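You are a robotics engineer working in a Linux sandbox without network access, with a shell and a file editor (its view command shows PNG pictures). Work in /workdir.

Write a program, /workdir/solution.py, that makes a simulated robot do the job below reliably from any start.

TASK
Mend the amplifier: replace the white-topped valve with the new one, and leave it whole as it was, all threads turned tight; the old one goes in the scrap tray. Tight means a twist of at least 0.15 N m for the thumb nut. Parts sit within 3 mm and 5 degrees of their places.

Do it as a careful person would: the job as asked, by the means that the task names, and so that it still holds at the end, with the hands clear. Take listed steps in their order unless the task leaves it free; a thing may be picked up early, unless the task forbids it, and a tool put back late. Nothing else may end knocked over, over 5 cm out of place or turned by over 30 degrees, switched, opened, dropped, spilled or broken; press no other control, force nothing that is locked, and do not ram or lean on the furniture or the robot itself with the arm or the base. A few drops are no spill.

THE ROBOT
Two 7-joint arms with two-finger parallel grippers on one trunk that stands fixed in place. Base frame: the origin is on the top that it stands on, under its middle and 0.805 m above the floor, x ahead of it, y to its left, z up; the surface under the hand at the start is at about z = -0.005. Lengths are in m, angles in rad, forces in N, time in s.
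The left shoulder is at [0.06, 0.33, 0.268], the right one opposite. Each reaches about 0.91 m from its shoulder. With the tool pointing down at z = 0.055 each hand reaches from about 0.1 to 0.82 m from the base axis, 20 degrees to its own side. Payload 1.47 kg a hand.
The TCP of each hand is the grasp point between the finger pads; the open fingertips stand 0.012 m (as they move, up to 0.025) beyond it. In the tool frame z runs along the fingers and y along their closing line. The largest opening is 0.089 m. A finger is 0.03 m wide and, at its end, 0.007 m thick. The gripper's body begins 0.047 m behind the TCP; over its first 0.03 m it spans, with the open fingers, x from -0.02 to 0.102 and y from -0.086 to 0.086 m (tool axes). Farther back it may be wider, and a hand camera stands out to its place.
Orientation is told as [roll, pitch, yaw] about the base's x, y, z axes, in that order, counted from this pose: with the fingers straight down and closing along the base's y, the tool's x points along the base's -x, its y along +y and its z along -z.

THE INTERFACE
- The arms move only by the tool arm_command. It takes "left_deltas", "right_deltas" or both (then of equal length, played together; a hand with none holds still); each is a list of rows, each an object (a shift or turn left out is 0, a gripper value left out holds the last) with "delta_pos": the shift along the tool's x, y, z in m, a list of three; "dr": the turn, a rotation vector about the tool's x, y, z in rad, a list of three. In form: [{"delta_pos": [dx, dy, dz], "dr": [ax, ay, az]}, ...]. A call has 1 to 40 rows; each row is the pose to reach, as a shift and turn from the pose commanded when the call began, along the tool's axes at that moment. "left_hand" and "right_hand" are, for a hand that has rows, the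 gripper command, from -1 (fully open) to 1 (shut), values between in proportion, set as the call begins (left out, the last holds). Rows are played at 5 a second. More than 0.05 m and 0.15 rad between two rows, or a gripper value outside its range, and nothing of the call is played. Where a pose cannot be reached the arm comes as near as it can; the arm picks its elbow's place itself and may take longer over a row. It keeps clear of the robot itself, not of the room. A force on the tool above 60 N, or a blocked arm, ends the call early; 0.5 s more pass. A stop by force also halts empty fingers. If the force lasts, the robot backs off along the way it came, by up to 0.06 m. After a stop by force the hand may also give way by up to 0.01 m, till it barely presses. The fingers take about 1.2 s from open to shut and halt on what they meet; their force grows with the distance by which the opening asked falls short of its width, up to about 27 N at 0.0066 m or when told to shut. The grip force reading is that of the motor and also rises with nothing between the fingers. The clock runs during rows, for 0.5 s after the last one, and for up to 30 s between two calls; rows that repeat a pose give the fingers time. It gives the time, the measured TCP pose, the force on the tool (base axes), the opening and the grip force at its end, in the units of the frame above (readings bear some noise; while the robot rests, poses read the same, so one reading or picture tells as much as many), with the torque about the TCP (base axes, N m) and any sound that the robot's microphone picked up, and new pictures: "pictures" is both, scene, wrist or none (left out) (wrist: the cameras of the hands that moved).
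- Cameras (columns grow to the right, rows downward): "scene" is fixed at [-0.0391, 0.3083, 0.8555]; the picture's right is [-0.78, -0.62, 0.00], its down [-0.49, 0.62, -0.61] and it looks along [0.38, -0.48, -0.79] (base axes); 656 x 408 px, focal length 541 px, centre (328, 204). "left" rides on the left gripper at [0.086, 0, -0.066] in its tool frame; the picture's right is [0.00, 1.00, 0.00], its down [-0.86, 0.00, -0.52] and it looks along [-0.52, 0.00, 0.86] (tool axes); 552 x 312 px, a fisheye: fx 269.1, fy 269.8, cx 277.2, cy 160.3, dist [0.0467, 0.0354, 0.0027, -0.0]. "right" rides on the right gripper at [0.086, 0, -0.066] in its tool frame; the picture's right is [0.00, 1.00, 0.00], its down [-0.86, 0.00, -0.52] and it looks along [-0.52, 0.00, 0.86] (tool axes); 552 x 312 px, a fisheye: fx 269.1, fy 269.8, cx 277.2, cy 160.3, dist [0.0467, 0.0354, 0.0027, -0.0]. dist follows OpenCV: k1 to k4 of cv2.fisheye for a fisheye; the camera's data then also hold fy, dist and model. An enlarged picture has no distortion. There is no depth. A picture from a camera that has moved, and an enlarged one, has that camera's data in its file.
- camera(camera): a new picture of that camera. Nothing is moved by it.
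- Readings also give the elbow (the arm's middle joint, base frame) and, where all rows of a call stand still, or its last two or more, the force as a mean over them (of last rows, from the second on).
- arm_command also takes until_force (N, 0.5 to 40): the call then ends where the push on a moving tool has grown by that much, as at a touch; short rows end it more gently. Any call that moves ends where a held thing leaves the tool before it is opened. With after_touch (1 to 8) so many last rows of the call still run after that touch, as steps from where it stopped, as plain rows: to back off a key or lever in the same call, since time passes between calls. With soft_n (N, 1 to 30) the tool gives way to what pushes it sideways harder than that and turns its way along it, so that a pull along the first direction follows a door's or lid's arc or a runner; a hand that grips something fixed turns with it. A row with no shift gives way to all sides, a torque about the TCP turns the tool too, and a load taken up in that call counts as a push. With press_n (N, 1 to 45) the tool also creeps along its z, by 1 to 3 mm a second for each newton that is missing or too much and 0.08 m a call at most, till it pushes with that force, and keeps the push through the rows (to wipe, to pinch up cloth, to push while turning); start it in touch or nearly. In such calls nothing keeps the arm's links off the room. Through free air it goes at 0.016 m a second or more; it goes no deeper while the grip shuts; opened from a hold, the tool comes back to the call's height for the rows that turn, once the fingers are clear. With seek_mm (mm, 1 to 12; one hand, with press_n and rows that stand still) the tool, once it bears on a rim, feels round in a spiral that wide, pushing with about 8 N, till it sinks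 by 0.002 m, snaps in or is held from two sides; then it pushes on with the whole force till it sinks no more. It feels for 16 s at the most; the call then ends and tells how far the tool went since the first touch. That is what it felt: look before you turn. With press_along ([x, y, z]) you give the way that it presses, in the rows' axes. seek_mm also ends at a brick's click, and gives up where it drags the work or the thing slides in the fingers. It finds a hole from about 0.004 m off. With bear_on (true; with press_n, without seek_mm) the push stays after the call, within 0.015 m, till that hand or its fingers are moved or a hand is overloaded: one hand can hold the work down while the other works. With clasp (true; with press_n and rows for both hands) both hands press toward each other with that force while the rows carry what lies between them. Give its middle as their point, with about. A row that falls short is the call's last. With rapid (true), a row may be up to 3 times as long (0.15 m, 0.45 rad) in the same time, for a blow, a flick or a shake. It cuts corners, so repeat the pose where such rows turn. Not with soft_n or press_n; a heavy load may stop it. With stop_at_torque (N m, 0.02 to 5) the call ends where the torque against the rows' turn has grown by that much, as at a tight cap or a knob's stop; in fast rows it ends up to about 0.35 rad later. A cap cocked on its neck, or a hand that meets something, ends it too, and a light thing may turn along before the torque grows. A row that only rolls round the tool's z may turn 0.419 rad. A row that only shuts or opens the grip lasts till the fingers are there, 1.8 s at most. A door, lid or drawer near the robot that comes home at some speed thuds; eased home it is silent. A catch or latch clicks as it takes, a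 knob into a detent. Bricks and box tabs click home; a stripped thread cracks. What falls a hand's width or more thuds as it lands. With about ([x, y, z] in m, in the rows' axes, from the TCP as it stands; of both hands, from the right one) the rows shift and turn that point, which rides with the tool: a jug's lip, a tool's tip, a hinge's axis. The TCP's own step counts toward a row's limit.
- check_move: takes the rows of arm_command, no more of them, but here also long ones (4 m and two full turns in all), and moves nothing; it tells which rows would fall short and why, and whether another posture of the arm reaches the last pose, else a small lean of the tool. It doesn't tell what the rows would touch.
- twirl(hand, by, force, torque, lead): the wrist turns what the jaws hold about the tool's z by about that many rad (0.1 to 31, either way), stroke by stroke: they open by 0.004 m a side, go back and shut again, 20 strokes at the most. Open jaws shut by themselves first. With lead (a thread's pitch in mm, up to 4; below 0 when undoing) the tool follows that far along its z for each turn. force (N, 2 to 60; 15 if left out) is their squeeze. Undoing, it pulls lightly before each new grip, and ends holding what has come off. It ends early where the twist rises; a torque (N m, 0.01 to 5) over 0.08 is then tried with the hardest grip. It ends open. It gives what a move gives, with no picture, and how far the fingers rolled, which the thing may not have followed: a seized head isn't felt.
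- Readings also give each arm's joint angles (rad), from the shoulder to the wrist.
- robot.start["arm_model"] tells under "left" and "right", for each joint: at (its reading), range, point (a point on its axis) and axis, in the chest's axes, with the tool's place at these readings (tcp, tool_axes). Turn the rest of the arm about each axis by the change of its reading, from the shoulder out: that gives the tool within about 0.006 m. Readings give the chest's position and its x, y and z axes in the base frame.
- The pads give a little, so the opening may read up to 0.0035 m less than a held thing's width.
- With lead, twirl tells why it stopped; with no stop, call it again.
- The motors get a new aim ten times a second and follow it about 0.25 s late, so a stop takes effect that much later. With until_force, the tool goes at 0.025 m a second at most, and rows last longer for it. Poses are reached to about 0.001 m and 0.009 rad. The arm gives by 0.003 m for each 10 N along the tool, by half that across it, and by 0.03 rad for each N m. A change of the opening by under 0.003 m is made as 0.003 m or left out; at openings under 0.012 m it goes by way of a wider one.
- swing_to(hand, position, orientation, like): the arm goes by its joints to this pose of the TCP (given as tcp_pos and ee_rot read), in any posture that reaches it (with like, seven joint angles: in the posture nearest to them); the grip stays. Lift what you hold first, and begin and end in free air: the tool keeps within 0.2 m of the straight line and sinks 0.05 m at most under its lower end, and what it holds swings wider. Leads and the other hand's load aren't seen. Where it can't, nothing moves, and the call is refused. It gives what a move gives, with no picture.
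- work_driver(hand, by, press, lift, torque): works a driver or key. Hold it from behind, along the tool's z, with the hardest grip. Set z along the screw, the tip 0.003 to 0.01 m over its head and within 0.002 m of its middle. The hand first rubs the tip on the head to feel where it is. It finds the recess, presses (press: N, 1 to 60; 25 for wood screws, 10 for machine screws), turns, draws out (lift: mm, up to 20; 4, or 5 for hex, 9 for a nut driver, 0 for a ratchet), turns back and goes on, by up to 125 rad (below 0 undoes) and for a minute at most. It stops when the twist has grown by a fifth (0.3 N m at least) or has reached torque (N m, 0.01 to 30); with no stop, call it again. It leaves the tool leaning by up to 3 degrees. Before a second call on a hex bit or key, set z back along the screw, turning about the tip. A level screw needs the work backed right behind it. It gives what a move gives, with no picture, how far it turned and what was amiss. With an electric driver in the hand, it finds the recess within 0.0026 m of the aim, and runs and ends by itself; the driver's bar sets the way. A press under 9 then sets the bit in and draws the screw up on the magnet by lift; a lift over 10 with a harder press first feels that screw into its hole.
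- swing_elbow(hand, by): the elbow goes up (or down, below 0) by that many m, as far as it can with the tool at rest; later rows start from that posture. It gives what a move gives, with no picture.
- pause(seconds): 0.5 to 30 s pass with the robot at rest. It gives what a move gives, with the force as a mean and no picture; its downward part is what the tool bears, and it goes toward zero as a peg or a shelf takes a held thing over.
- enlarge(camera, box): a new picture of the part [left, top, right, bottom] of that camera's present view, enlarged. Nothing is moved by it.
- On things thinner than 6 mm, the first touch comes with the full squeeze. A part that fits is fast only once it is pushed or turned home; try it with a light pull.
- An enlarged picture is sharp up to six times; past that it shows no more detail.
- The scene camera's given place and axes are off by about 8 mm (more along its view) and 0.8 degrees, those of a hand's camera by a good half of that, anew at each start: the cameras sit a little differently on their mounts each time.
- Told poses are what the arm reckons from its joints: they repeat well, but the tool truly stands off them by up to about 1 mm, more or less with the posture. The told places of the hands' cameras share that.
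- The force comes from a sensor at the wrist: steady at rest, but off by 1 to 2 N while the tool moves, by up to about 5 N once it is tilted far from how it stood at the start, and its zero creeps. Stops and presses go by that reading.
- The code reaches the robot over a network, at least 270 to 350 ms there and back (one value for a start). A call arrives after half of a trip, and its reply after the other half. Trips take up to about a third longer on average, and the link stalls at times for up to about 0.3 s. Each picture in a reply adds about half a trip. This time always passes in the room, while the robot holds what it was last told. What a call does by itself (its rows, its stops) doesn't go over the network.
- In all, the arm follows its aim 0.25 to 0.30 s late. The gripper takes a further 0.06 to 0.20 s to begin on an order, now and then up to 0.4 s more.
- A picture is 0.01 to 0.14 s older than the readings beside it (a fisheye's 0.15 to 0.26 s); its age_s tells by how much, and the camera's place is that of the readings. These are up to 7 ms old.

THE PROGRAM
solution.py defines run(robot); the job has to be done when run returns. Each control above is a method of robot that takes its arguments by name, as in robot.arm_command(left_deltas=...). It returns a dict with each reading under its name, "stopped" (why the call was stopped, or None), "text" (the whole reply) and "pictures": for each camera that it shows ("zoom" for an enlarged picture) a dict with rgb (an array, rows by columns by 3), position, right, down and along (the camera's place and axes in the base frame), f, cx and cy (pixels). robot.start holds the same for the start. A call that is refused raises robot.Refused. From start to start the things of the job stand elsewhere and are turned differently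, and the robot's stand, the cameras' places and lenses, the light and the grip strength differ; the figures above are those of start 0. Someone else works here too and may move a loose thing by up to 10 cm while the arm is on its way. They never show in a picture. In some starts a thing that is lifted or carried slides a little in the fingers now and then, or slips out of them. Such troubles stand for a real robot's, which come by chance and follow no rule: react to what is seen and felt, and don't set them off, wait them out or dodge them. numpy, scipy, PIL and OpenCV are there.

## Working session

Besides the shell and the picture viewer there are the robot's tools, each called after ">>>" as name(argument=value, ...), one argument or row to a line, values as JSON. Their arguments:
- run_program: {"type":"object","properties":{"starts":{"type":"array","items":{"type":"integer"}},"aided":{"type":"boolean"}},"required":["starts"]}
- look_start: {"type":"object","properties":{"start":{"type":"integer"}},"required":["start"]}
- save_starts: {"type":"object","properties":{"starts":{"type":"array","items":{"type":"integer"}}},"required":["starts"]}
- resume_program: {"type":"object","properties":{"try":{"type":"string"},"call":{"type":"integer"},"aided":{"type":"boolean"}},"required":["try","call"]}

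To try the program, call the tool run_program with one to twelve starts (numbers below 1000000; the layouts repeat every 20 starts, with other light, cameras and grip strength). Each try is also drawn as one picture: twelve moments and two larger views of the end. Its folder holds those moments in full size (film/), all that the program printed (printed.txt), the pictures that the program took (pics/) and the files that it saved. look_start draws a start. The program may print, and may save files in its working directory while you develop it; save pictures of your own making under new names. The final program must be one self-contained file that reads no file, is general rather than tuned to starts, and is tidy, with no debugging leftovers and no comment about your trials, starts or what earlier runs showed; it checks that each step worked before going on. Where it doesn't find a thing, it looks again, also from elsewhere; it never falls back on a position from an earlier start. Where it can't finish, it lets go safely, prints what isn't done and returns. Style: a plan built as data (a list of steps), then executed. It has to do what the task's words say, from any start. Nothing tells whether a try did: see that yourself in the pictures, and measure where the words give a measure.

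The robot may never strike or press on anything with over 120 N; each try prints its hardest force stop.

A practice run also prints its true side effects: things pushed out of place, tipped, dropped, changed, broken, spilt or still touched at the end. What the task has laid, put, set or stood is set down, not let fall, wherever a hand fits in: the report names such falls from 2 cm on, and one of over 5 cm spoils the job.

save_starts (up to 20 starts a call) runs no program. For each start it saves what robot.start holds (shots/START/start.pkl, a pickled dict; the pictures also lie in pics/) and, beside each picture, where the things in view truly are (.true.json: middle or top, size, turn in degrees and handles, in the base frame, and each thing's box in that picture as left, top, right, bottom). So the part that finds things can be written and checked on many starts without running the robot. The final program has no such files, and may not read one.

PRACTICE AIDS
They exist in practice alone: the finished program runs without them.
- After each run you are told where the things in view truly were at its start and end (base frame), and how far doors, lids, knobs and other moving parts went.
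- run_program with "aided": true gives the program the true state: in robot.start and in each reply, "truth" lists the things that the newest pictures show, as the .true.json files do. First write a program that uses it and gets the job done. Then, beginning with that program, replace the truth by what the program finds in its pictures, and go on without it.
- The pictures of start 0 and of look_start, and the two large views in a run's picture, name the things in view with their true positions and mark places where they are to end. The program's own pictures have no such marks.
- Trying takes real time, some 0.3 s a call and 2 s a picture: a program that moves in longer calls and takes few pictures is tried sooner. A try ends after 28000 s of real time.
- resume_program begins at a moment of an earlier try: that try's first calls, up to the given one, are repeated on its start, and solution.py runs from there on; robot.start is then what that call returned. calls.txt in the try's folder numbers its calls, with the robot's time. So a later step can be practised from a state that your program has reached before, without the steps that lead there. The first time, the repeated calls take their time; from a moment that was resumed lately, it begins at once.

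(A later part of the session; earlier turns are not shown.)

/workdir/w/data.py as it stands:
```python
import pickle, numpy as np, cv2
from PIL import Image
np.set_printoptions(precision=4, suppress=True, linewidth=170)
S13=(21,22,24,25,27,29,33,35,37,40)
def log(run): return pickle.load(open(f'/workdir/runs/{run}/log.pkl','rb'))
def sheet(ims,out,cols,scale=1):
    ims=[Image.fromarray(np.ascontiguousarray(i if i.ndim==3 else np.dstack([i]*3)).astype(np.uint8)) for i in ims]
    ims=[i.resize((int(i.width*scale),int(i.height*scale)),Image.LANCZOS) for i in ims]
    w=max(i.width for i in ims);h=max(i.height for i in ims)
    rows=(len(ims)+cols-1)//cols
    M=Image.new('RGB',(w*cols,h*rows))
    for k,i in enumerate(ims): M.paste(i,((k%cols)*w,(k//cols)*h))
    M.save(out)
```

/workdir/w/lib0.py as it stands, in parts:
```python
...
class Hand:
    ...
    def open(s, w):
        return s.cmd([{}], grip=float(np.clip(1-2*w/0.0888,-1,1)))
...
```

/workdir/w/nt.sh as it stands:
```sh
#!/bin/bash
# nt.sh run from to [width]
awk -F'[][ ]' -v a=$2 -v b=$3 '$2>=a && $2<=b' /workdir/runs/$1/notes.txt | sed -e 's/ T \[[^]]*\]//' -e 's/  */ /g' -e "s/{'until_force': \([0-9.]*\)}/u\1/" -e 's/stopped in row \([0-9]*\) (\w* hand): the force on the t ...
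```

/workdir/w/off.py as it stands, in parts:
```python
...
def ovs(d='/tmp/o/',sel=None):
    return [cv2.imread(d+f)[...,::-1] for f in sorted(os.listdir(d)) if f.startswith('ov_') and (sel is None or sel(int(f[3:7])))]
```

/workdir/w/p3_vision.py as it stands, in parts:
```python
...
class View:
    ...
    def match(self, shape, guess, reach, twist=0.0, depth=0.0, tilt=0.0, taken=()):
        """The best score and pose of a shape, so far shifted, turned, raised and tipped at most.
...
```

```bash
cd /workdir && cat w/p3_vision.py
```

```text
# ------------------------------------------------------------------------------------ seeing

def sample(image, pixels):
    pixels = pixels.astype(np.float32)
    return cv2.remap(image, pixels[..., 0], pixels[..., 1], cv2.INTER_LINEAR,
                     borderMode=cv2.BORDER_REPLICATE)


def told_pose(picture):
    pose = shift(*picture['position'])
    pose[:3, :3] = np.array([picture['right'], picture['down'], picture['along']]).T
    return pose


def is_red(rgb, share=0.48):
    return (rgb[..., 1] < share * rgb[..., 0]) & (rgb[..., 2] < (share + 0.14) * rgb[..., 0])


def hue_and_purity(rgb):
    hsv = cv2.cvtColor(np.float32(rgb).reshape(-1, 1, 3), cv2.COLOR_RGB2HSV).reshape(np.shape(rgb))
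    return np.radians(hsv[..., 0]), hsv[..., 1]


class View:
    """An enlarged picture of the hand's camera."""

    def __init__(self, eye, picture):
        self.eye = eye
        self.tool = told_pose(picture) @ inv(eye.MOUNT)
        self.rgb = np.asarray(picture['rgb'], np.float32)
        self.focal = picture['f']
        self.centre = np.array([picture['cx'], picture['cy']]) - 0.5

    @property
    def camera(self):
        return self.eye.camera_at(self.tool)

    def project(self, points):
        local = apply(inv(self.camera), points)
        return self.centre + self.focal * local[..., :2] / np.maximum(local[..., 2:], 1e-4)

    def shows(self, pixels, margin=2):
        size = np.array(self.rgb.shape[1::-1])
        return np.all((pixels > margin) & (pixels < size - 1 - margin), -1)

    def onto(self, plane, points):
        """Where the rays through these points meet the xy plane of a pose, in that frame."""
        lens, points = origin(inv(plane) @ self.camera), apply(inv(plane), points)
        return lens + (points - lens) * (lens[2] / (lens[2] - points[..., 2:]))

    def flatten(self, plane, half, cell):
        """The picture as it lies in the xy plane of a pose, and which cells it covers."""
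        x, y = np.meshgrid(*[np.arange(-n, n + 1) * cell for n in half])
        pixels = self.project(apply(plane, np.stack([x, y, 0 * x], -1)))
        blur = max(0.8, 0.4 * cell * self.focal / norm(origin(plane) - origin(self.camera)))
        return sample(cv2.GaussianBlur(self.rgb, (0, 0), blur), pixels), self.shows(pixels)

    def colour(self, pose, half):
        """The prevailing colour in a square round a pose."""
        return np.median(self.flatten(pose, (8, 8), half / 8)[0], axis=(0, 1))

    def shows_hole(self, pose):
        middle, *beside = [self.colour(pose @ shift(y=y), 0.002).sum() for y in (0, -0.009, 0.009)]
        return middle < 0.6 * min(beside)

    def patches(self, tint):
        """The rim of each large patch that has that tint, as points on the rays to it."""
        hue, purity = hue_and_purity(cv2.GaussianBlur(self.rgb, (0, 0), 1))
        mask = np.uint8((abs(wrap(hue - tint[0])) < 0.11) & (purity > 0.65 * tint[1]))
        rims = [rim[:, 0] for rim in cv2.findContours(mask, cv2.RETR_EXTERNAL, cv2.CHAIN_APPROX_NONE)[0]
                if cv2.contourArea(rim) > 150]
        return [apply(self.camera, np.c_[(rim - self.centre) / self.focal, np.ones(len(rim))])
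                for rim in rims]

    def streaks(self, plane, tint):
        """The poses of the long, narrow patches of a tint as they lie in the xy plane of a pose."""
        for rim in sorted(self.patches(tint), key=len, reverse=True):
            middle, size, degrees = cv2.minAreaRect(np.float32(self.onto(plane, rim)[:, :2]))
            if 0.06 < max(size) < 0.4 and min(size) < 0.4 * max(size) and norm(middle) < 0.25:
                angle = np.radians(degrees) + QUARTER * (size[0] > size[1])
                yield plane @ shift(*middle) @ turn(z=wrap(2 * angle) / 2)

    def slide(self, shape, guess, reach, cell, taken):
        """Slides a shape in its plane to where the edges run its way; gives score and pose."""
        outline = shape.outline(self, guess)
        points = self.onto(guess, apply(guess, outline[:, :3]))
        way = unit(self.onto(guess, apply(guess, outline[:, :3] + 1e-4 * outline[:, 3:])) - points)
        cells = np.round(points[:, :2] / cell).astype(int)
        half, spare = np.abs(cells).max(0), int(reach / cell)
        kernel = np.zeros((2 * half[1] + 1, 2 * half[0] + 1, 2), np.float32)
        np.add.at(kernel, tuple((cells + half).T[::-1]),
                  np.c_[way[:, 1] ** 2 - way[:, 0] ** 2, -2 * way[:, 0] * way[:, 1]] / len(way))
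        flat, covered = self.flatten(guess, half + spare, cell)
        dy, dx = np.gradient(cv2.GaussianBlur(np.log(flat + 25), (0, 0), 1), axis=(0, 1))
        xx, yy, xy = (dx * dx).sum(2), (dy * dy).sum(2), (dx * dy).sum(2)
        field = np.dstack([xx - yy, 2 * xy]) * (covered / (xx + yy + 0.03 ** 2))[..., None]
        scores = cv2.matchTemplate(field.astype(np.float32), kernel, cv2.TM_CCORR)
        for point, weight in shape.reds:
            x, y = np.clip(self.onto(guess, apply(guess, point))[:2] / cell + half, 0, 2 * half).astype(int)
            scores += weight * is_red(flat[y:y + 2 * spare + 1, x:x + 2 * spare + 1])
        for place in taken:
            spot = (self.onto(guess, origin(place))[:2] / cell + spare).astype(int).tolist()
            cv2.circle(scores, spot, int(np.clip(max(shape.half), 0.02, 0.036) / cell), 0, -1)
        _, score, _, best = cv2.minMaxLoc(scores)
        return score, guess @ shift(*(np.array(best) - spare) * cell)

    def match(self, shape, guess, reach, twist=0.0, depth=0.0, tilt=0.0, taken=()):
        """The best score and pose of a shape, so far shifted, turned, raised and tipped at most.

        It is not looked for at places that are taken.
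        """
        cell = shape.cell * (1 + 15 * reach + 5 * tilt)
        share = 2 * cell / max(shape.half)
        lens = origin(inv(guess) @ self.camera)
        guesses = [guess @ shift(*lens * rise / lens[2]) @ turn(z=angle) @ turn(x=tip)
                   for rise in spread(depth, share * lens[2])
                   for angle in spread(min(twist, shape.twist), share)
                   for tip in spread(tilt, share * lens[2] / max(shape.half))]
        return max((self.slide(shape, each, reach, cell, taken) for each in guesses),
                   key=lambda hit: hit[0])

    def trace(self, outline, pose, reach):
        """The edge next to each point of an outline: its pixel, its normal and its weight."""
        pixels = self.project(apply(pose, outline[:, :3]))
        way = unit(self.project(apply(pose, outline[:, :3] + 1e-4 * outline[:, 3:])) - pixels)
        normal = way[:, ::-1] * [1, -1]
        steps = np.arange(-reach - 1, reach + 1.01, 0.5)
        across = steps[None, :, None] * normal[:, None]
        profile = np.mean([sample(self.rgb, (pixels + k * way)[:, None] + across)
                           for k in range(-3, 4)], 0)
        slope, steps = norm(profile[:, 4:] - profile[:, :-4], axis=2), steps[2:-2]
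        best = (slope * np.exp(-0.5 * (steps / reach) ** 2)).argmax(1)
        peak = slope[np.arange(len(best)), best]
        mass = np.maximum(slope - 0.6 * peak[:, None], 1e-9) * (abs(steps - steps[best, None]) <= 2)
        offset = (mass * steps).sum(1) / mass.sum(1)
        contrast = peak / (norm(profile.mean(1), axis=1) + 40)
        weight = np.clip(contrast / 0.05 - 0.4, 0, 1) * self.shows(pixels, reach)
        return pixels + offset[:, None] * normal, normal, weight

    def gaps(self, outline, pose, edges):
        """How many pixels each point of an outline lies off its traced edge."""
        return ((self.project(apply(pose, outline[:, :3])) - edges[0]) * edges[1]).sum(1)

    def support(self, outline, pose):
        """The share of an outline that lies on edges."""
        edges = self.trace(outline, pose, 3)
        return np.mean(edges[2] * (abs(self.gaps(outline, pose, edges)) < 1.5))


def fit(sights, guess, slack, reaches=(8, 4, 2.5)):
    """Draws a pose onto the edges in (view, outline) pairs; slack is its six-fold leeway."""
    slack, six = np.maximum(slack, 1e-6), np.zeros(6)
    for reach in reaches:
        traces = [view.trace(outline, guess @ nudge(six * slack), reach) for view, outline in sights]

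        def misfit(trial):
            pose = guess @ nudge(trial * slack)
            gaps = np.concatenate([edges[2] * view.gaps(outline, pose, edges)
                                   for (view, outline), edges in zip(sights, traces)])
            return np.r_[gaps / np.sqrt(1 + (2 * gaps / reach) ** 2), 3 * trial]

        six = least_squares(misfit, six, max_nfev=20).x
    overlay(sights, guess @ nudge(six * slack))  #D
    return guess @ nudge(six * slack)


def fit_bar(views, tint, guess):
    """Fits the bar into the patches of its tint, whichever side of it is up.

    Gives the share of its outline that agrees, the pose of its top, and its breadth from above.
    """
    rims = [np.vstack([np.empty((0, 3)), *view.patches(tint)])[::4] for view in views]
    lenses = np.repeat([origin(view.camera) for view in views], [len(rim) for rim in rims], axis=0)
    rays = np.vstack(rims) - lenses

    def box(values):
        middle = guess @ shift(*values[:3]) @ turn(z=values[3]) @ turn(x=values[4])
        return middle, np.array([values[5] / 2, BAR.half[1], np.interp(values[5], (0.008, 0.02), (0.007, 0.003))])

    def misses(values):
        """How far each ray passes outside the box."""
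        middle, half = box(values)
        normals = unit(np.cross((rays @ middle[:3, :3])[:, None], np.eye(3)))
        return (abs((normals * apply(inv(middle), lenses)[:, None]).sum(2)) - abs(normals) @ half).max(1)

    def refine(pitch):
        values = np.array([0, 0, 0, 0, pitch, 0.015])
        for scale in (0.012, 0.004, 0.0012):
            values = least_squares(misses, values, loss='arctan', f_scale=scale,
                                   x_scale=[1, 1, 1, 10, 10, 0.3], max_nfev=30).x
        middle, half = box(values)
        corners = apply(middle, list(product(*zip(-half, half))))
        length = sum(cv2.arcLength(cv2.convexHull(np.float32(view.project(corners))), True) for view in views)
        agreement = 4 * np.sum(abs(misses(values)) < 0.001) / max(length, 2 * len(rays))
        return agreement, middle @ shift(z=half[2]), values[5]

    overlay([(view, BAR.edges) for view in views], max(map(refine, spread(0.5, 0.25)), key=lambda hit: hit[0])[1])  #D
    return max(map(refine, spread(0.5, 0.25)), key=lambda hit: hit[0])


class Eye:
    """The camera on a hand, with what is known of how it truly sits."""
    MOUNT = shift(0.0868, -0.0012, -0.065) @ turn(-0.4258, -0.4258, 1.5284)

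    def __init__(self, robot, arm):
        self.robot, self.arm = robot, arm
        self.lens = robot.start['pictures'][arm.side]
        self.error = np.zeros(6)            # of the camera on its mount
        self.sag = np.zeros(2)              # of the hand, about the base's x and y
        self.view = None                    # the latest

    def true_tool(self, tool):
        return tool @ turn(*tool[:2, :3].T @ self.sag)

    def camera_at(self, tool):
        return self.true_tool(tool) @ self.MOUNT @ nudge(self.error)

    def look(self, pose, half_x, half_y):
        """An enlarged picture that covers an oblong in the xy plane of a pose."""
        corners = [(x, y, 0) for x in (-half_x, half_x) for y in (-half_y, half_y)]
        rays = apply(inv(self.camera_at(self.arm.tool)) @ pose, corners)
        off_axis = np.arctan2(norm(rays[:, :2], axis=1), rays[:, 2])
        radius = self.lens['f'] * off_axis * np.polyval([*self.lens['dist'][::-1], 1], off_axis ** 2)
        pixels = unit(rays[:, :2]) * radius[:, None] + [self.lens['cx'], self.lens['cy']]
        height, width = self.lens['rgb'].shape[:2]
        u, v = np.clip((pixels.min(0) + pixels.max(0)) / 2, 8, [width - 8, height - 8])
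        half = np.clip(1.15 * np.abs(pixels - [u, v]).max(), width / 12, width / 2.5)
        u, rise = np.clip(u, half, width - half), min(half / 2, v, height - v)
        box = [int(u - half), int(v - rise), int(u + half), int(v + rise)]
        self.view = View(self, self.robot.enlarge(camera=self.arm.side, box=box)['pictures']['zoom'])
        return self.view

    def see(self, shape, guess, reach, twist=0.0, depth=0.0, tilt=0.0, proof=None):
        """The exact pose of a shape that is close to a guess, or None if it is not there."""
        view = self.look(guess, *np.add(shape.half, reach))
        pose = view.match(shape, guess, reach, twist, depth, tilt)[1]
        slack = [reach, reach, depth, tilt, tilt / 10, min(twist, shape.twist)]
        outline = shape.outline(view, pose)
        pose = fit([(view, outline)], pose, slack, (4, 2.5) if shape is STUD else (8, 4, 2.5))
        note('see', shape.half, view.support(outline, pose), (origin(inv(guess) @ pose) * 1000).round(2), (rotvec(inv(guess) @ pose) * 1000).round(), origin(pose))  #D
        return pose if view.support(outline, pose) > (proof or shape.proof) else None

    def calibrate(self, sightings, tops, felt_z):
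        """Finds the camera's true seat and the tops of the nuts from (nut, view, edges) sightings.

        Pictures can't tell the height of the camera from that of the nuts, so the first nut's
        height comes from a touch.
        """
        def misfit(values):
            self.error, self.sag = values[:6], values[6:8]
            tops = values[8:].reshape(2, 3)
            gaps = [edges[2] * view.gaps(NUT.edges, shift(*tops[nut]), edges)
                    * norm(origin(view.camera) - tops[nut]) / view.focal
                    for nut, view, edges in sightings]
            return 1000 * np.concatenate(gaps + [[10 * (tops[0, 2] - felt_z)], 0.1 * values[3:8]])

        best = least_squares(misfit, np.r_[np.zeros(8), origin(tops[0]), origin(tops[1])], x_scale=1e-3,
                             loss='soft_l1', f_scale=0.5).x
        spread = np.mean(np.abs(misfit(best)))
        note('calibration', best * 1000, spread)  #D
        require(spread < 0.4, 'the views of the nuts do not agree')
        return best[8:].reshape(2, 3)
```

```bash
cd /workdir && cat > /tmp/a.py <<'E'
import sys; sys.path.insert(0,'/workdir/w')
from off import *
ims=ovs('/workdir/runs/032_start187/',lambda n:n in (321,323,333,345))
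print([i.shape for i in ims])
import inspect,data; print(inspect.getsource(data.sheet))
E
python3 /tmp/a.py | head -30; grep -E 'see \(0.011|held bar' runs/032_start187/notes.txt | cut -c1-140
```

```text
[(552, 552, 3), (552, 552, 3), (552, 552, 3), (552, 552, 3), (552, 552, 3), (552, 552, 3)]
def sheet(ims,out,cols,scale=1):
    ims=[Image.fromarray(np.ascontiguousarray(i if i.ndim==3 else np.dstack([i]*3)).astype(np.uint8)) for i in ims]
    ims=[i.resize((int(i.width*scale),int(i.height*scale)),Image.LANCZOS) for i in ims]
    w=max(i.width for i in ims);h=max(i.height for i in ims)
    rows=(len(ims)+cols-1)//cols
    M=Image.new('RGB',(w*cols,h*rows))
    for k,i in enumerate(ims): M.paste(i,((k%cols)*w,(k//cols)*h))
    M.save(out)

[169 378.5] see (0.011, 0.09) 0.9392 [-0.13  0.1  -0.1 ] [-0. -0. -0.] [0.3232 0.1007 0.1233]
[181 405.9] see (0.011, 0.09) 0.9525 [ 0.31 -0.04 -0.32] [-3. -1.  3.] [0.312  0.4407 0.0428]
[183 405.9] held bar [ 0.19 -0.01 -0.03] [-3.  1.  4.]
[245 545.5] see (0.011, 0.09) 1.0 [-1.22  0.19  0.24] [-0.  0.  3.] [0.3119 0.4398 0.0126]
[311 683.3] see (0.011, 0.09) 1.0 [ 0.95 -0.23 -0.33] [-0.  0.  1.] [0.3121 0.4407 0.0123]
[321 703.4] see (0.011, 0.09) 0.5402 [-1.04 -9.08 10.83] [-10.   1.  -4.] [0.3238 0.0911 0.1929]
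[323 703.4] held bar [-1.17 -9.07 11.49] [-19.   1.  -6.]
[333 726.8] see (0.011, 0.09) 0.442 [ 1.04 -2.12 -3.34] [60. -0.  8.] [0.315  0.4424 0.0399]
[345 753.9] see (0.011, 0.09) 0.3139 [ 2.42 -7.23  3.08] [-0. -0. 30.] [0.3196 0.4441 0.0155]
[351 770.1] see (0.011, 0.09) 0.2431 [ 4.32  2.52 -2.6 ] [ -0.   0. -42.] [0.3278 0.1036 0.1208]
[388 836.9] see (0.011, 0.09) 1.0 [-0.05  0.44 -0.21] [-0.  0.  9.] [0.3122 0.441  0.0122]
[401 860.7] see (0.011, 0.09) 0.9124 [0.4 0.5 0.6] [-7. -0.  6.] [0.3238 0.1012 0.1819]
[403 860.7] held bar [0.29 0.32 0.51] [-9.  2.  7.]
[418 888.1] see (0.011, 0.09) 0.9246 [-0.03  0.14 -0.19] [-0.  0.  1.] [0.324  0.1008 0.1232]
```

```bash
cd /workdir && cat > /tmp/a.py <<'E'
import sys; sys.path.insert(0,'/workdir/w')
from off import *
ims=ovs('/workdir/runs/032_start187/',lambda n:n in (321,333,401))
sheet(ims,'/tmp/s.png',3,0.85)
E
python3 /tmp/a.py | head
```

```text
(no output)
```

View /tmp/s.png

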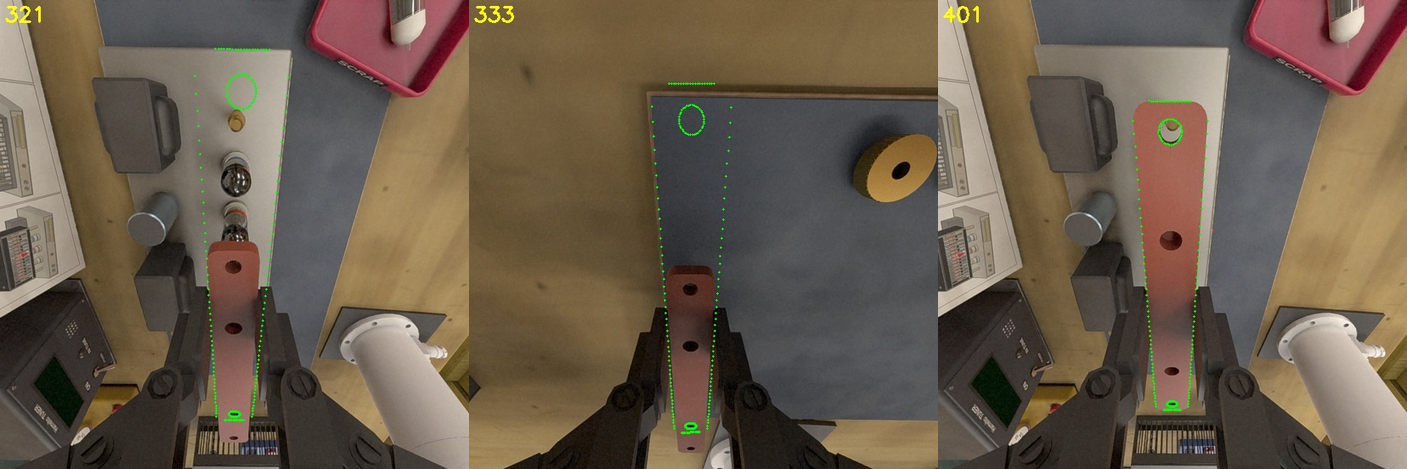

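```bash
cd /workdir && cat > /tmp/a.py <<'E'
import glob,re,collections,numpy as np
S=collections.defaultdict(list)
for f in sorted(glob.glob('/workdir/runs/0[23]*/notes.txt')):
    last=None
    for l in open(f):
        m=re.match(r'\[(\d+) .*?\] see \(.*?\) ([\d.]+)',l)
        if m: last=(float(m[2]),f.split('/')[-2],m[1])
        m=re.match(r'\[\d+ .*?\] held ([a-z ]+) (\[.*)',l)
        if m: S[m[1].split()[-1]].append(last+(re.sub(' +',' ',m[2]),))
for k,v in S.items():
    v.sort(); print(k,len(v),np.percentile([x[0] for x in v],[5,25,50]).round(2))
    for x in v[:5]: print('   ',x)
    big=[x for x in v if max(abs(float(t)) for t in re.findall(r'-?[\d.]+(?:e[+-]\d+)?',x[3].split(']')[0]))>2.5]
    for x in big[:8]: print('   big',x)
E
python3 /tmp/a.py | cut -c1-150 | head -60
```

```text
nut 120 [0.69 0.83 0.86]
    (0.646, '031_start181', '197', '[ 0.18 0.08 -0.59] [ 3. 0. -1.]')
    (0.6583, '029_start165', '171', '[ 0.14 0.54 -1. ] [ 2. -2. -0.]')
    (0.6592, '030_start178', '167', '[-0.03 -0.56 -0.09] [ 6. -3. 0.]')
    (0.6655, '029_start165', '194', '[ 0.13 0.34 -0.65] [ 8. 2. -1.]')
    (0.6656, '032_start205', '524', '[ 0.18 0.3 -0.24] [-8. 7. 0.]')
   big (0.686, '032_start201', '142', '[ 0.36 0.42 -3.19] [ 6. -0. -1.]')
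   big (0.6965, '020_start157', '130', '[ 0.01 2.28 -2.68] [34. 3. -1.]')
   big (0.7291, '032_start203', '120', '[-0.01 -0.28 -5. ] [ 3. 2. -0.]')
   big (0.7718, '020_start164', '127', '[-0.11 2.27 -2.69] [26. -0. 2.]')
   big (0.8452, '032_start206', '409', '[-0.18 1.87 -2.66] [17. -7. -0.]')
   big (0.8795, '020_start166', '477', '[ 0.01 1.12 -2.98] [2. 4. 2.]')
cage 42 [0.68 0.84 0.87]
    (0.6107, '020_start139', '154', '[-0.14 -0.45 0.53] [ 0. -5. -2.]')
    (0.6524, '032_start203', '145', '[ 0.08 -0.03 0.04] [ 9. -3. -4.]')
    (0.6754, '032_start206', '364', '[-0.36 -0.13 -3.5 ] [-0. -4. -2.]')
    (0.6909, '032_start203', '389', '[-0.03 -0.13 -0.07] [ 1. -2. -1.]')
    (0.7439, '025_start172', '468', '[-0.51 0.73 0.66] [-19. 2. -6.]')
   big (0.6754, '032_start206', '364', '[-0.36 -0.13 -3.5 ] [-0. -4. -2.]')
   big (0.7636, '032_start200', '382', '[-0.2 0.33 -2.92] [ 3. 1. -2.]')
   big (0.7777, '020_start163', '143', '[ 0.31 0.25 -4.98] [-7. -0. 0.]')
   big (0.85, '020_start139', '389', '[-0.11 0.34 -4.36] [ 2. -8. 1.]')
   big (0.8623, '020_start163', '463', '[ 0.13 -0.5 -7.27] [ 2. -2. -2.]')
   big (0.8626, '020_start131', '148', '[-0.03 -0.25 -5.65] [1. 1. 3.]')
   big (0.8682, '020_start166', '442', '[-0.07 -0.33 -8.11] [4. 3. 1.]')
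   big (0.8727, '020_start166', '143', '[-0.19 0.28 -3.04] [ 4. -1. 1.]')
valve 36 [0.58 0.65 0.69]
    (0.4815, '032_start201', '289', '[-0.55 -1.53 -3.01] [-247. 2. -5.]')
    (0.5319, '032_start187', '266', '[-0.26 0.15 -1.32] [-4. 1. 6.]')
    (0.5943, '032_start187', '288', '[ 0.23 0.22 -0.52] [-2. 2. 2.]')
    (0.5966, '032_start217', '278', '[ -0.42 -10.16 -8.22] [-89. -1. -4.]')
    (0.6053, '020_start162', '329', '[ 0.25 0.04 -0.71] [-7. -1. -6.]')
   big (0.4815, '032_start201', '289', '[-0.55 -1.53 -3.01] [-247. 2. -5.]')
   big (0.5966, '032_start217', '278', '[ -0.42 -10.16 -8.22] [-89. -1. -4.]')
   big (0.6311, '020_start150', '349', '[ 0.27 -7.72 -7.17] [-61. 2. -5.]')
   big (0.6528, '032_start190', '323', '[-0.06 -3.01 -6. ] [-27. -0. 7.]')
   big (0.6651, '020_start164', '339', '[-0.09 -2.01 -3.96] [29. 1. -4.]')
   big (0.694, '020_start163', '324', '[ 0.46 -3.86 -1.37] [-22. -0. -4.]')
   big (0.7072, '025_start172', '365', '[ 0.31 5.5 -4.45] [49. -0. -2.]')
   big (0.7121, '025_start172', '281', '[ 0.23 -1.73 -4.91] [-48. 0. 4.]')
bar 37 [0.82 0.86 0.9 ]
    (0.5402, '032_start187', '321', '[-1.17 -9.07 11.49] [-19. 1. -6.]')
    (0.815, '020_start150', '400', '[ 0.08 -0.04 -0.49] [ 2. 1. -2.]')
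    (0.8174, '020_start150', '465', '[ 0.03 -0.29 0.42] [-0. 1. -3.]')
    (0.8194, '025_start169', '365', '[ 0.14 -0.18 -0.31] [-6. -2. -6.]')
    (0.8352, '020_start164', '375', '[-0.11 0.22 0.16] [-8. 0. 4.]')
   big (0.5402, '032_start187', '321', '[-1.17 -9.07 11.49] [-19. 1. -6.]')
   big (0.9273, '020_start131', '406', '[-0.01 0.11 -2.66] [-2. -2. 2.]')
   big (0.9455, '032_start200', '344', '[ 0.04 0.03 -3.42] [ 3. -1. -1.]')
```

```bash
cd /workdir && bash w/nt.sh 032_start190 445 470 150 | head -32; echo; bash w/nt.sh 032_start203 356 380 150 | head -30
```

```text
[445 965.4] . l [0.3255 0.7341 0.0836] e [1.6 0.4 1.5] [ 3. 7. -2.] w 0.068 F [ 0. -0.2 -0.7] q [-0.6 0.3 -0.4 2.2 0.2 0.7 -1.1] 
[446 967.7] . l [0.3256 0.734 0.0838] e [1.7 0.3 1.7] [ 3. 5. -2.] w 0.054 F [-0.1 -0.3 -0.6] q [-0.6 0.3 -0.4 2.2 0.2 0.7 -1.1] 
[447 969.6] . l [0.3258 0.7337 0.1083] e [1.9 0. 1.2] [ 3. 7. -2.] w 0.054 F [ 0. 0.1 -3.3] q [-0.6 0.2 -0.4 2.2 0.1 0.8 -1.1] u12 
[448 971.3] . l [0.3266 0.7229 0.2621] e [-13.4 558.3 0.5] [ 7. 7. 1550.] w 0.0257 F [ 0.3 -0.4 -1.1] q [-0.5 0. -0.4 1.9 -0. 1.2 -1. ] ['stopped in r
[448 971.3] SETBACK put the cage on what was held slipped out
[450 974.1] . l [0.3266 0.7228 0.2619] e [ 0. -0.1 -0.2] [-2. 0. 1.] w 0.01 F [ 0. -0.1 -0.6] q [-0.5 0. -0.4 1.9 -0. 1.2 -1. ] 
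[451 975.2] . l [0.3266 0.7228 0.262 ] e [ 0. -0.1 -0.5] [-2. 0. 1.] w 0.01 F [ 0. 0.1 -0.7] q [-0.5 0. -0.4 1.9 -0. 1.2 -1. ] u11.4 
[453 982.3] . l [0.3394 0.1642 0.2034] e [-0.6 -0.4 -0.2] [-0. 2. -2.] w 0.0883 F [-0.1 -0.2 -0.5] q [ 0.3 -0.5 0.2 2.6 0.1 1.1 -1.1] 
[454 982.3] see (0.027, 0.097) 0.4376 [ 0.79 0.29 -1.07] [0. 0. 1.] [0.3408 0.1649 0.1365]
[455 988.1] . l [0.2782 0.7181 0.2741] e [0.3 0.4 0.5] [ 2. 5. -2.] w 0.0883 F [ 0.1 -0.1 -0.9] q [-0.5 -0.1 -0.5 2. -0.1 1.2 -0.8] 
[456 988.1] search cage 0 0.632 [0.315 0.7339 0.0946]
[458 988.1] see (0.027, 0.097) 0.9955 [ 0.18 4.8 -9.26] [ 0. -0. -0.] [0.3102 0.7341 0.0853]
[459 988.1] check every row is in reach
[459 988.1] chose 0.0184 [ 0.4752 1.0166 0.0823 -1.0096 0. 0. ]
[460 998.3] . l [0.3104 0.7339 0.1433] e [ 0.2 -0.2 0.4] [-0. 3. -2.] w 0.0883 F [ 0. 0. -0.6] q [-0.5 0.1 -0.5 2.1 0.1 0.9 -1.1] 
[461 1000.0] . l [0.3104 0.7341 0.1276] e [0.2 0. 0.3] [-0. 3. -2.] w 0.0883 F [ 0.1 -0.1 -0.6] q [-0.5 0.2 -0.5 2.2 0.1 0.8 -1.1] u6 
[463 1001.4] see (0.027, 0.097) 0.9273 [ 0.01 -0.69 -0.25] [0. 0. 0.] [0.3109 0.7341 0.0851]
[464 1005.2] . l [0.3106 0.7345 0.1172] e [-0.3 0.4 0.1] [-0. 3. -3.] w 0.0883 F [ 0.2 0. -0.5] q [-0.5 0.2 -0.5 2.2 0.1 0.8 -1.1] 
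[465 1006.8] . l [0.3106 0.7344 0.117 ] e [-0.3 0.3 -0.1] [-0. 3. -3.] w 0.0683 F [ 0.2 0. -0.5] q [-0.5 0.2 -0.5 2.2 0.1 0.8 -1.1] 
[466 1009.2] . l [0.3111 0.7345 0.0861] e [0.2 0.4 0. ] [-0. 3. -3.] w 0.0683 F [ 0. 0. -0.4] q [-0.6 0.3 -0.5 2.2 0.2 0.7 -1.1] u5 
[467 1011.0] . l [0.311 0.7343 0.0831] e [0.1 0.2 1. ] [-0. 3. -3.] w 0.0683 F [-0.1 -0.1 -0.8] q [-0.6 0.3 -0.5 2.2 0.2 0.7 -1.1] u3 
[468 1012.3] . l [0.311 0.7343 0.0832] e [0.1 0.2 1.1] [-0. 3. -3.] w 0.0683 F [ 0. -0.1 -0.8] q [-0.6 0.3 -0.5 2.2 0.2 0.7 -1.1] 
[469 1014.5] . l [0.311 0.7342 0.0832] e [0.1 0.1 1.1] [-0. 2. -4.] w 0.054 F [-0.3 -0.3 0.5] q [-0.6 0.3 -0.5 2.2 0.2 0.7 -1.1] 
[470 1016.4] . l [0.311 0.7348 0.1077] e [0.1 0.7 0.6] [-0. 4. -3.] w 0.054 F [ 0.2 0.2 -3.8] q [-0.6 0.2 -0.5 2.2 0.1 0.8 -1.1] u12 

[356 762.8] . l [0.3787 0.6957 0.0805] e [ 1. 0.1 -0.1] [ 1. 2. -7.] w 0.068 F [0.1 0.7 0.3] q [-0.2 0.3 -0.7 2.2 0.3 0.7 -1.1] 
[357 765.1] . l [0.3787 0.6956 0.0805] e [ 1. 0. -0.1] [ 0. 1. -2.] w 0.054 F [0.5 0.8 0.5] q [-0.2 0.3 -0.7 2.2 0.3 0.7 -1.1] 
[358 767.0] . l [0.3791 0.6956 0.1061] e [1.4 0. 0.5] [ 2. 1. -2.] w 0.05 F [-3.3 -2.7 11.7] q [-0.2 0.3 -0.7 2.1 0.3 0.8 -1.1] u12 
[359 768.0] . l [0.3774 0.6951 0.133 ] e [ 19.6 569.3 -126.8] [ 3. -3. 1570.] w 0.0 F [0.1 0.6 0.1] q [-0.1 0.2 -0.8 2.1 0.2 0.9 -1.1] ['stopped in ro
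[359 768.0] SETBACK put the cage on what was held slipped out
[361 770.8] . l [0.3776 0.6954 0.1332] e [0.2 0.3 0.2] [-1. 0. 0.] w 0.01 F [0. 0.7 0.1] q [-0.1 0.2 -0.7 2.1 0.2 0.9 -1.1] 
[362 776.9] . l [0.3773 0.695 0.2597] e [-0.1 -0.1 0.1] [ 1. -2. 0.] w 0.01 F [0.3 0.6 0. ] q [-0.1 0. -0.8 1.9 0. 1.2 -0.9] u12.1 
[364 784.1] . l [0.3572 0.1252 0.2011] e [-0.6 -0.6 -0.7] [ 2. -0. -2.] w 0.0888 F [0. 0.4 0.1] q [ 0.6 -0.3 -0. 2.5 -0. 1. -1. ] 
[365 784.1] see (0.027, 0.097) 0.3889 [ 5.05 -7.68 2.65] [ 0. 0. -8.] [0.3624 0.1179 0.1385]
[366 789.7] . l [0.3289 0.6964 0.2722] e [0.2 0.2 0.4] [1. 2. 1.] w 0.0888 F [0.1 0.4 0.2] q [-0.1 -0.1 -0.8 2. -0.1 1.2 -0.8] 
[367 789.7] search cage 0 0.6549 [0.3848 0.7064 0.0928]
[369 789.7] see (0.027, 0.097) 0.9994 [ 0.09 5.14 -9.32] [0. 0. 2.] [0.379 0.7076 0.0835]
[370 789.7] check every row is in reach
[370 789.7] chose 0.0184 [ 0.4941 0.8688 0.0805 -0.9212 -0. 0. ]
[371 800.1] . l [0.3786 0.7078 0.1412] e [-0.4 0.2 0.1] [ 0. -0. -0.] w 0.0888 F [0.2 0.5 0.1] q [-0.2 0.2 -0.8 2.1 0.2 0.9 -1.1] 
[372 801.8] . l [0.379 0.7073 0.1251] e [ 0. -0.3 -0.4] [ 0. -0. 2.] w 0.0888 F [0.5 0.3 0.2] q [-0.2 0.3 -0.7 2.1 0.2 0.9 -1.1] u6 
[374 803.1] see (0.027, 0.097) 0.9998 [-0.2 -0.12 0.19] [ 0. -0. 0.] [0.3791 0.7074 0.0837]
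[375 807.0] . l [0.3783 0.7073 0.1156] e [-0.8 -0.1 -0.1] [-0. -0. 2.] w 0.0888 F [0.1 0.6 0.2] q [-0.2 0.3 -0.7 2.1 0.3 0.8 -1.1] 
[376 808.5] . l [0.3783 0.7073 0.1156] e [-0.8 -0.1 -0.1] [-0. -0. 2.] w 0.0675 F [0.2 0.6 0.2] q [-0.2 0.3 -0.7 2.1 0.3 0.8 -1.1] 
[377 811.0] . l [0.3792 0.7075 0.0848] e [0.1 0.1 0.1] [-0. -0. 2.] w 0.0675 F [0.3 0.7 0.2] q [-0.2 0.4 -0.7 2.1 0.3 0.8 -1.2] u5 
[378 812.6] . l [0.3785 0.7076 0.0814] e [-0.6 0.2 0.7] [-0. -0. 2.] w 0.0675 F [0.2 0.5 0.2] q [-0.2 0.4 -0.7 2.1 0.3 0.8 -1.2] u3 
[379 814.0] . l [0.3785 0.7074 0.0802] e [-0.6 0. -0.5] [-0. -0. 2.] w 0.0675 F [0. 0.6 0.3] q [-0.2 0.4 -0.7 2.1 0.3 0.8 -1.2] 
[380 815.2] . l [0.3785 0.7074 0.0803] e [-0.9 0.1 -0.4] [-0. -0. 2.] w 0.0675 F [0.3 0.4 0. ] q [-0.2 0.4 -0.7 2.1 0.3 0.8 -1.2] 
```

```bash
cd /workdir && cat > /tmp/a.py <<'E'
import glob,json,numpy as np,re
for s in range(20):
    T={}
    for f in glob.glob(f'/workdir/shots/{s}/pics/*.true.json'):
        d=json.load(open(f)); d=d if isinstance(d,list) else d.get('things') or list(d.values())[0]
        for t in d: T[t['name']]=t
    t=T.get('scrap tray'); v=T.get('new valve')
    c=lambda t: np.array(t.get('centre') or t.get('middle'))[:2]
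    print(s, c(t), round(np.linalg.norm(c(t)-[0.06,0.33]),3), 'valve', c(v) if v else None, round(np.linalg.norm(c(v)-[0.06,0.33]),3) if v else None)
v=[]
for f in sorted(glob.glob('/workdir/runs/0[23]*/notes.txt')):
    for l in open(f):
        m=re.match(r'\[(\d+) .*?\] see \(0.027, 0.097\) ([\d.]+)',l)
        if m: v.append((float(m[2]),f.split('/')[-2][:3]+f.split('/')[-2][9:],m[1]))
print(len(v),sorted(v)[:16])
E
python3 /tmp/a.py | cut -c1-700 | head -30
```

```text
0 [ 0.266 -0.227] 0.594 valve [0.182 0.006] 0.346
1 [ 0.316 -0.281] 0.662 valve [ 0.298 -0.14 ] 0.527
2 [ 0.234 -0.164] 0.524 valve [ 0.318 -0.04 ] 0.451
3 [ 0.356 -0.18 ] 0.59 valve [ 0.215 -0.069] 0.428Traceback (most recent call last):
  File "/tmp/a.py", line 9, in <module>
    print(s, c(t), round(np.linalg.norm(c(t)-[0.06,0.33]),3), 'valve', c(v) if v else None, round(np.linalg.norm(c(v)-[0.06,0.33]),3) if v else None)
             ~^^^
  File "/tmp/a.py", line 8, in <lambda>
    c=lambda t: np.array(t.get('centre') or t.get('middle'))[:2]
                ~~~~~~~~~~~~~~~~~~~~~~~~~~~~~~~~~~~~~~~~~~~~^^^^
IndexError: too many indices for array: array is 0-dimensional, but 1 were indexed
```

```bash
cd /workdir && sed -i "s/t.get('centre') or t.get('middle'))/t.get('centre') or t.get('middle') or t.get('top') or [np.nan]*3)/" /tmp/a.py; python3 /tmp/a.py | cut -c1-700 | head -30
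```

```text
0 [ 0.266 -0.227] 0.594 valve [0.182 0.006] 0.346
1 [ 0.316 -0.281] 0.662 valve [ 0.298 -0.14 ] 0.527
2 [ 0.234 -0.164] 0.524 valve [ 0.318 -0.04 ] 0.451
3 [ 0.356 -0.18 ] 0.59 valve [ 0.215 -0.069] 0.428
4 [ 0.311 -0.159] 0.55 valve [0.211 0.003] 0.36Traceback (most recent call last):
  File "/tmp/a.py", line 9, in <module>
    print(s, c(t), round(np.linalg.norm(c(t)-[0.06,0.33]),3), 'valve', c(v) if v else None, round(np.linalg.norm(c(v)-[0.06,0.33]),3) if v else None)
             ~^^^
  File "/tmp/a.py", line 8, in <lambda>
    c=lambda t: np.array(t.get('centre') or t.get('middle') or t.get('top') or [np.nan]*3)[:2]
                         ^^^^^
AttributeError: 'NoneType' object has no attribute 'get'
```

```bash
cd /workdir && sed -i "s/t=T.get('scrap tray'); v=T.get('new valve')/t=T.get('scrap tray') or {}; v=T.get('new valve')/" /tmp/a.py; python3 /tmp/a.py | cut -c1-700 | tail -16
```

```text
5 [nan nan] nan valve None None
6 [ 0.368 -0.199] 0.612 valve [ 0.264 -0.206] 0.574
7 [ 0.214 -0.071] 0.43 valve [ 0.379 -0.086] 0.524
8 [ 0.368 -0.198] 0.611 valve [ 0.222 -0.003] 0.37
9 [ 0.315 -0.211] 0.598 valve [ 0.25  -0.111] 0.48
10 [ 0.303 -0.125] 0.516 valve [0.253 0.064] 0.329
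11 [ 0.294 -0.208] 0.587 valve [ 0.181 -0.097] 0.444
12 [ 0.315 -0.183] 0.573 valve [0.249 0.052] 0.336
13 [ 0.239 -0.147] 0.509 valve [ 0.267 -0.042] 0.426
14 [ 0.296 -0.24 ] 0.617 valve [0.22  0.052] 0.321
15 [ 0.201 -0.141] 0.492 valve [ 0.325 -0.161] 0.558
16 [ 0.341 -0.196] 0.596 valve [0.193 0.008] 0.348
17 [ 0.364 -0.059] 0.494 valve [ 0.19  -0.043] 0.395
18 [ 0.324 -0.185] 0.579 valve [0.203 0.064] 0.302
19 [ 0.323 -0.21 ] 0.601 valve [ 0.233 -0.035] 0.404
148 [(0.3889, '032203', '365'), (0.4376, '032190', '454'), (0.6107, '020139', '154'), (0.6524, '032203', '145'), (0.6754, '032206', '364'), (0.6909, '032203', '389'), (0.7439, '025172', '468'), (0.752, '032202', '146'), (0.7636, '032200', '382'), (0.7771, '032205', '411'), (0.7777, '020163', '143'), (0.7791, '020150', '146'), (0.7862, '020166', '131'), (0.7863, '025169', '421'), (0.7864, '032206', '147'), (0.7868, '020150', '725')]
```

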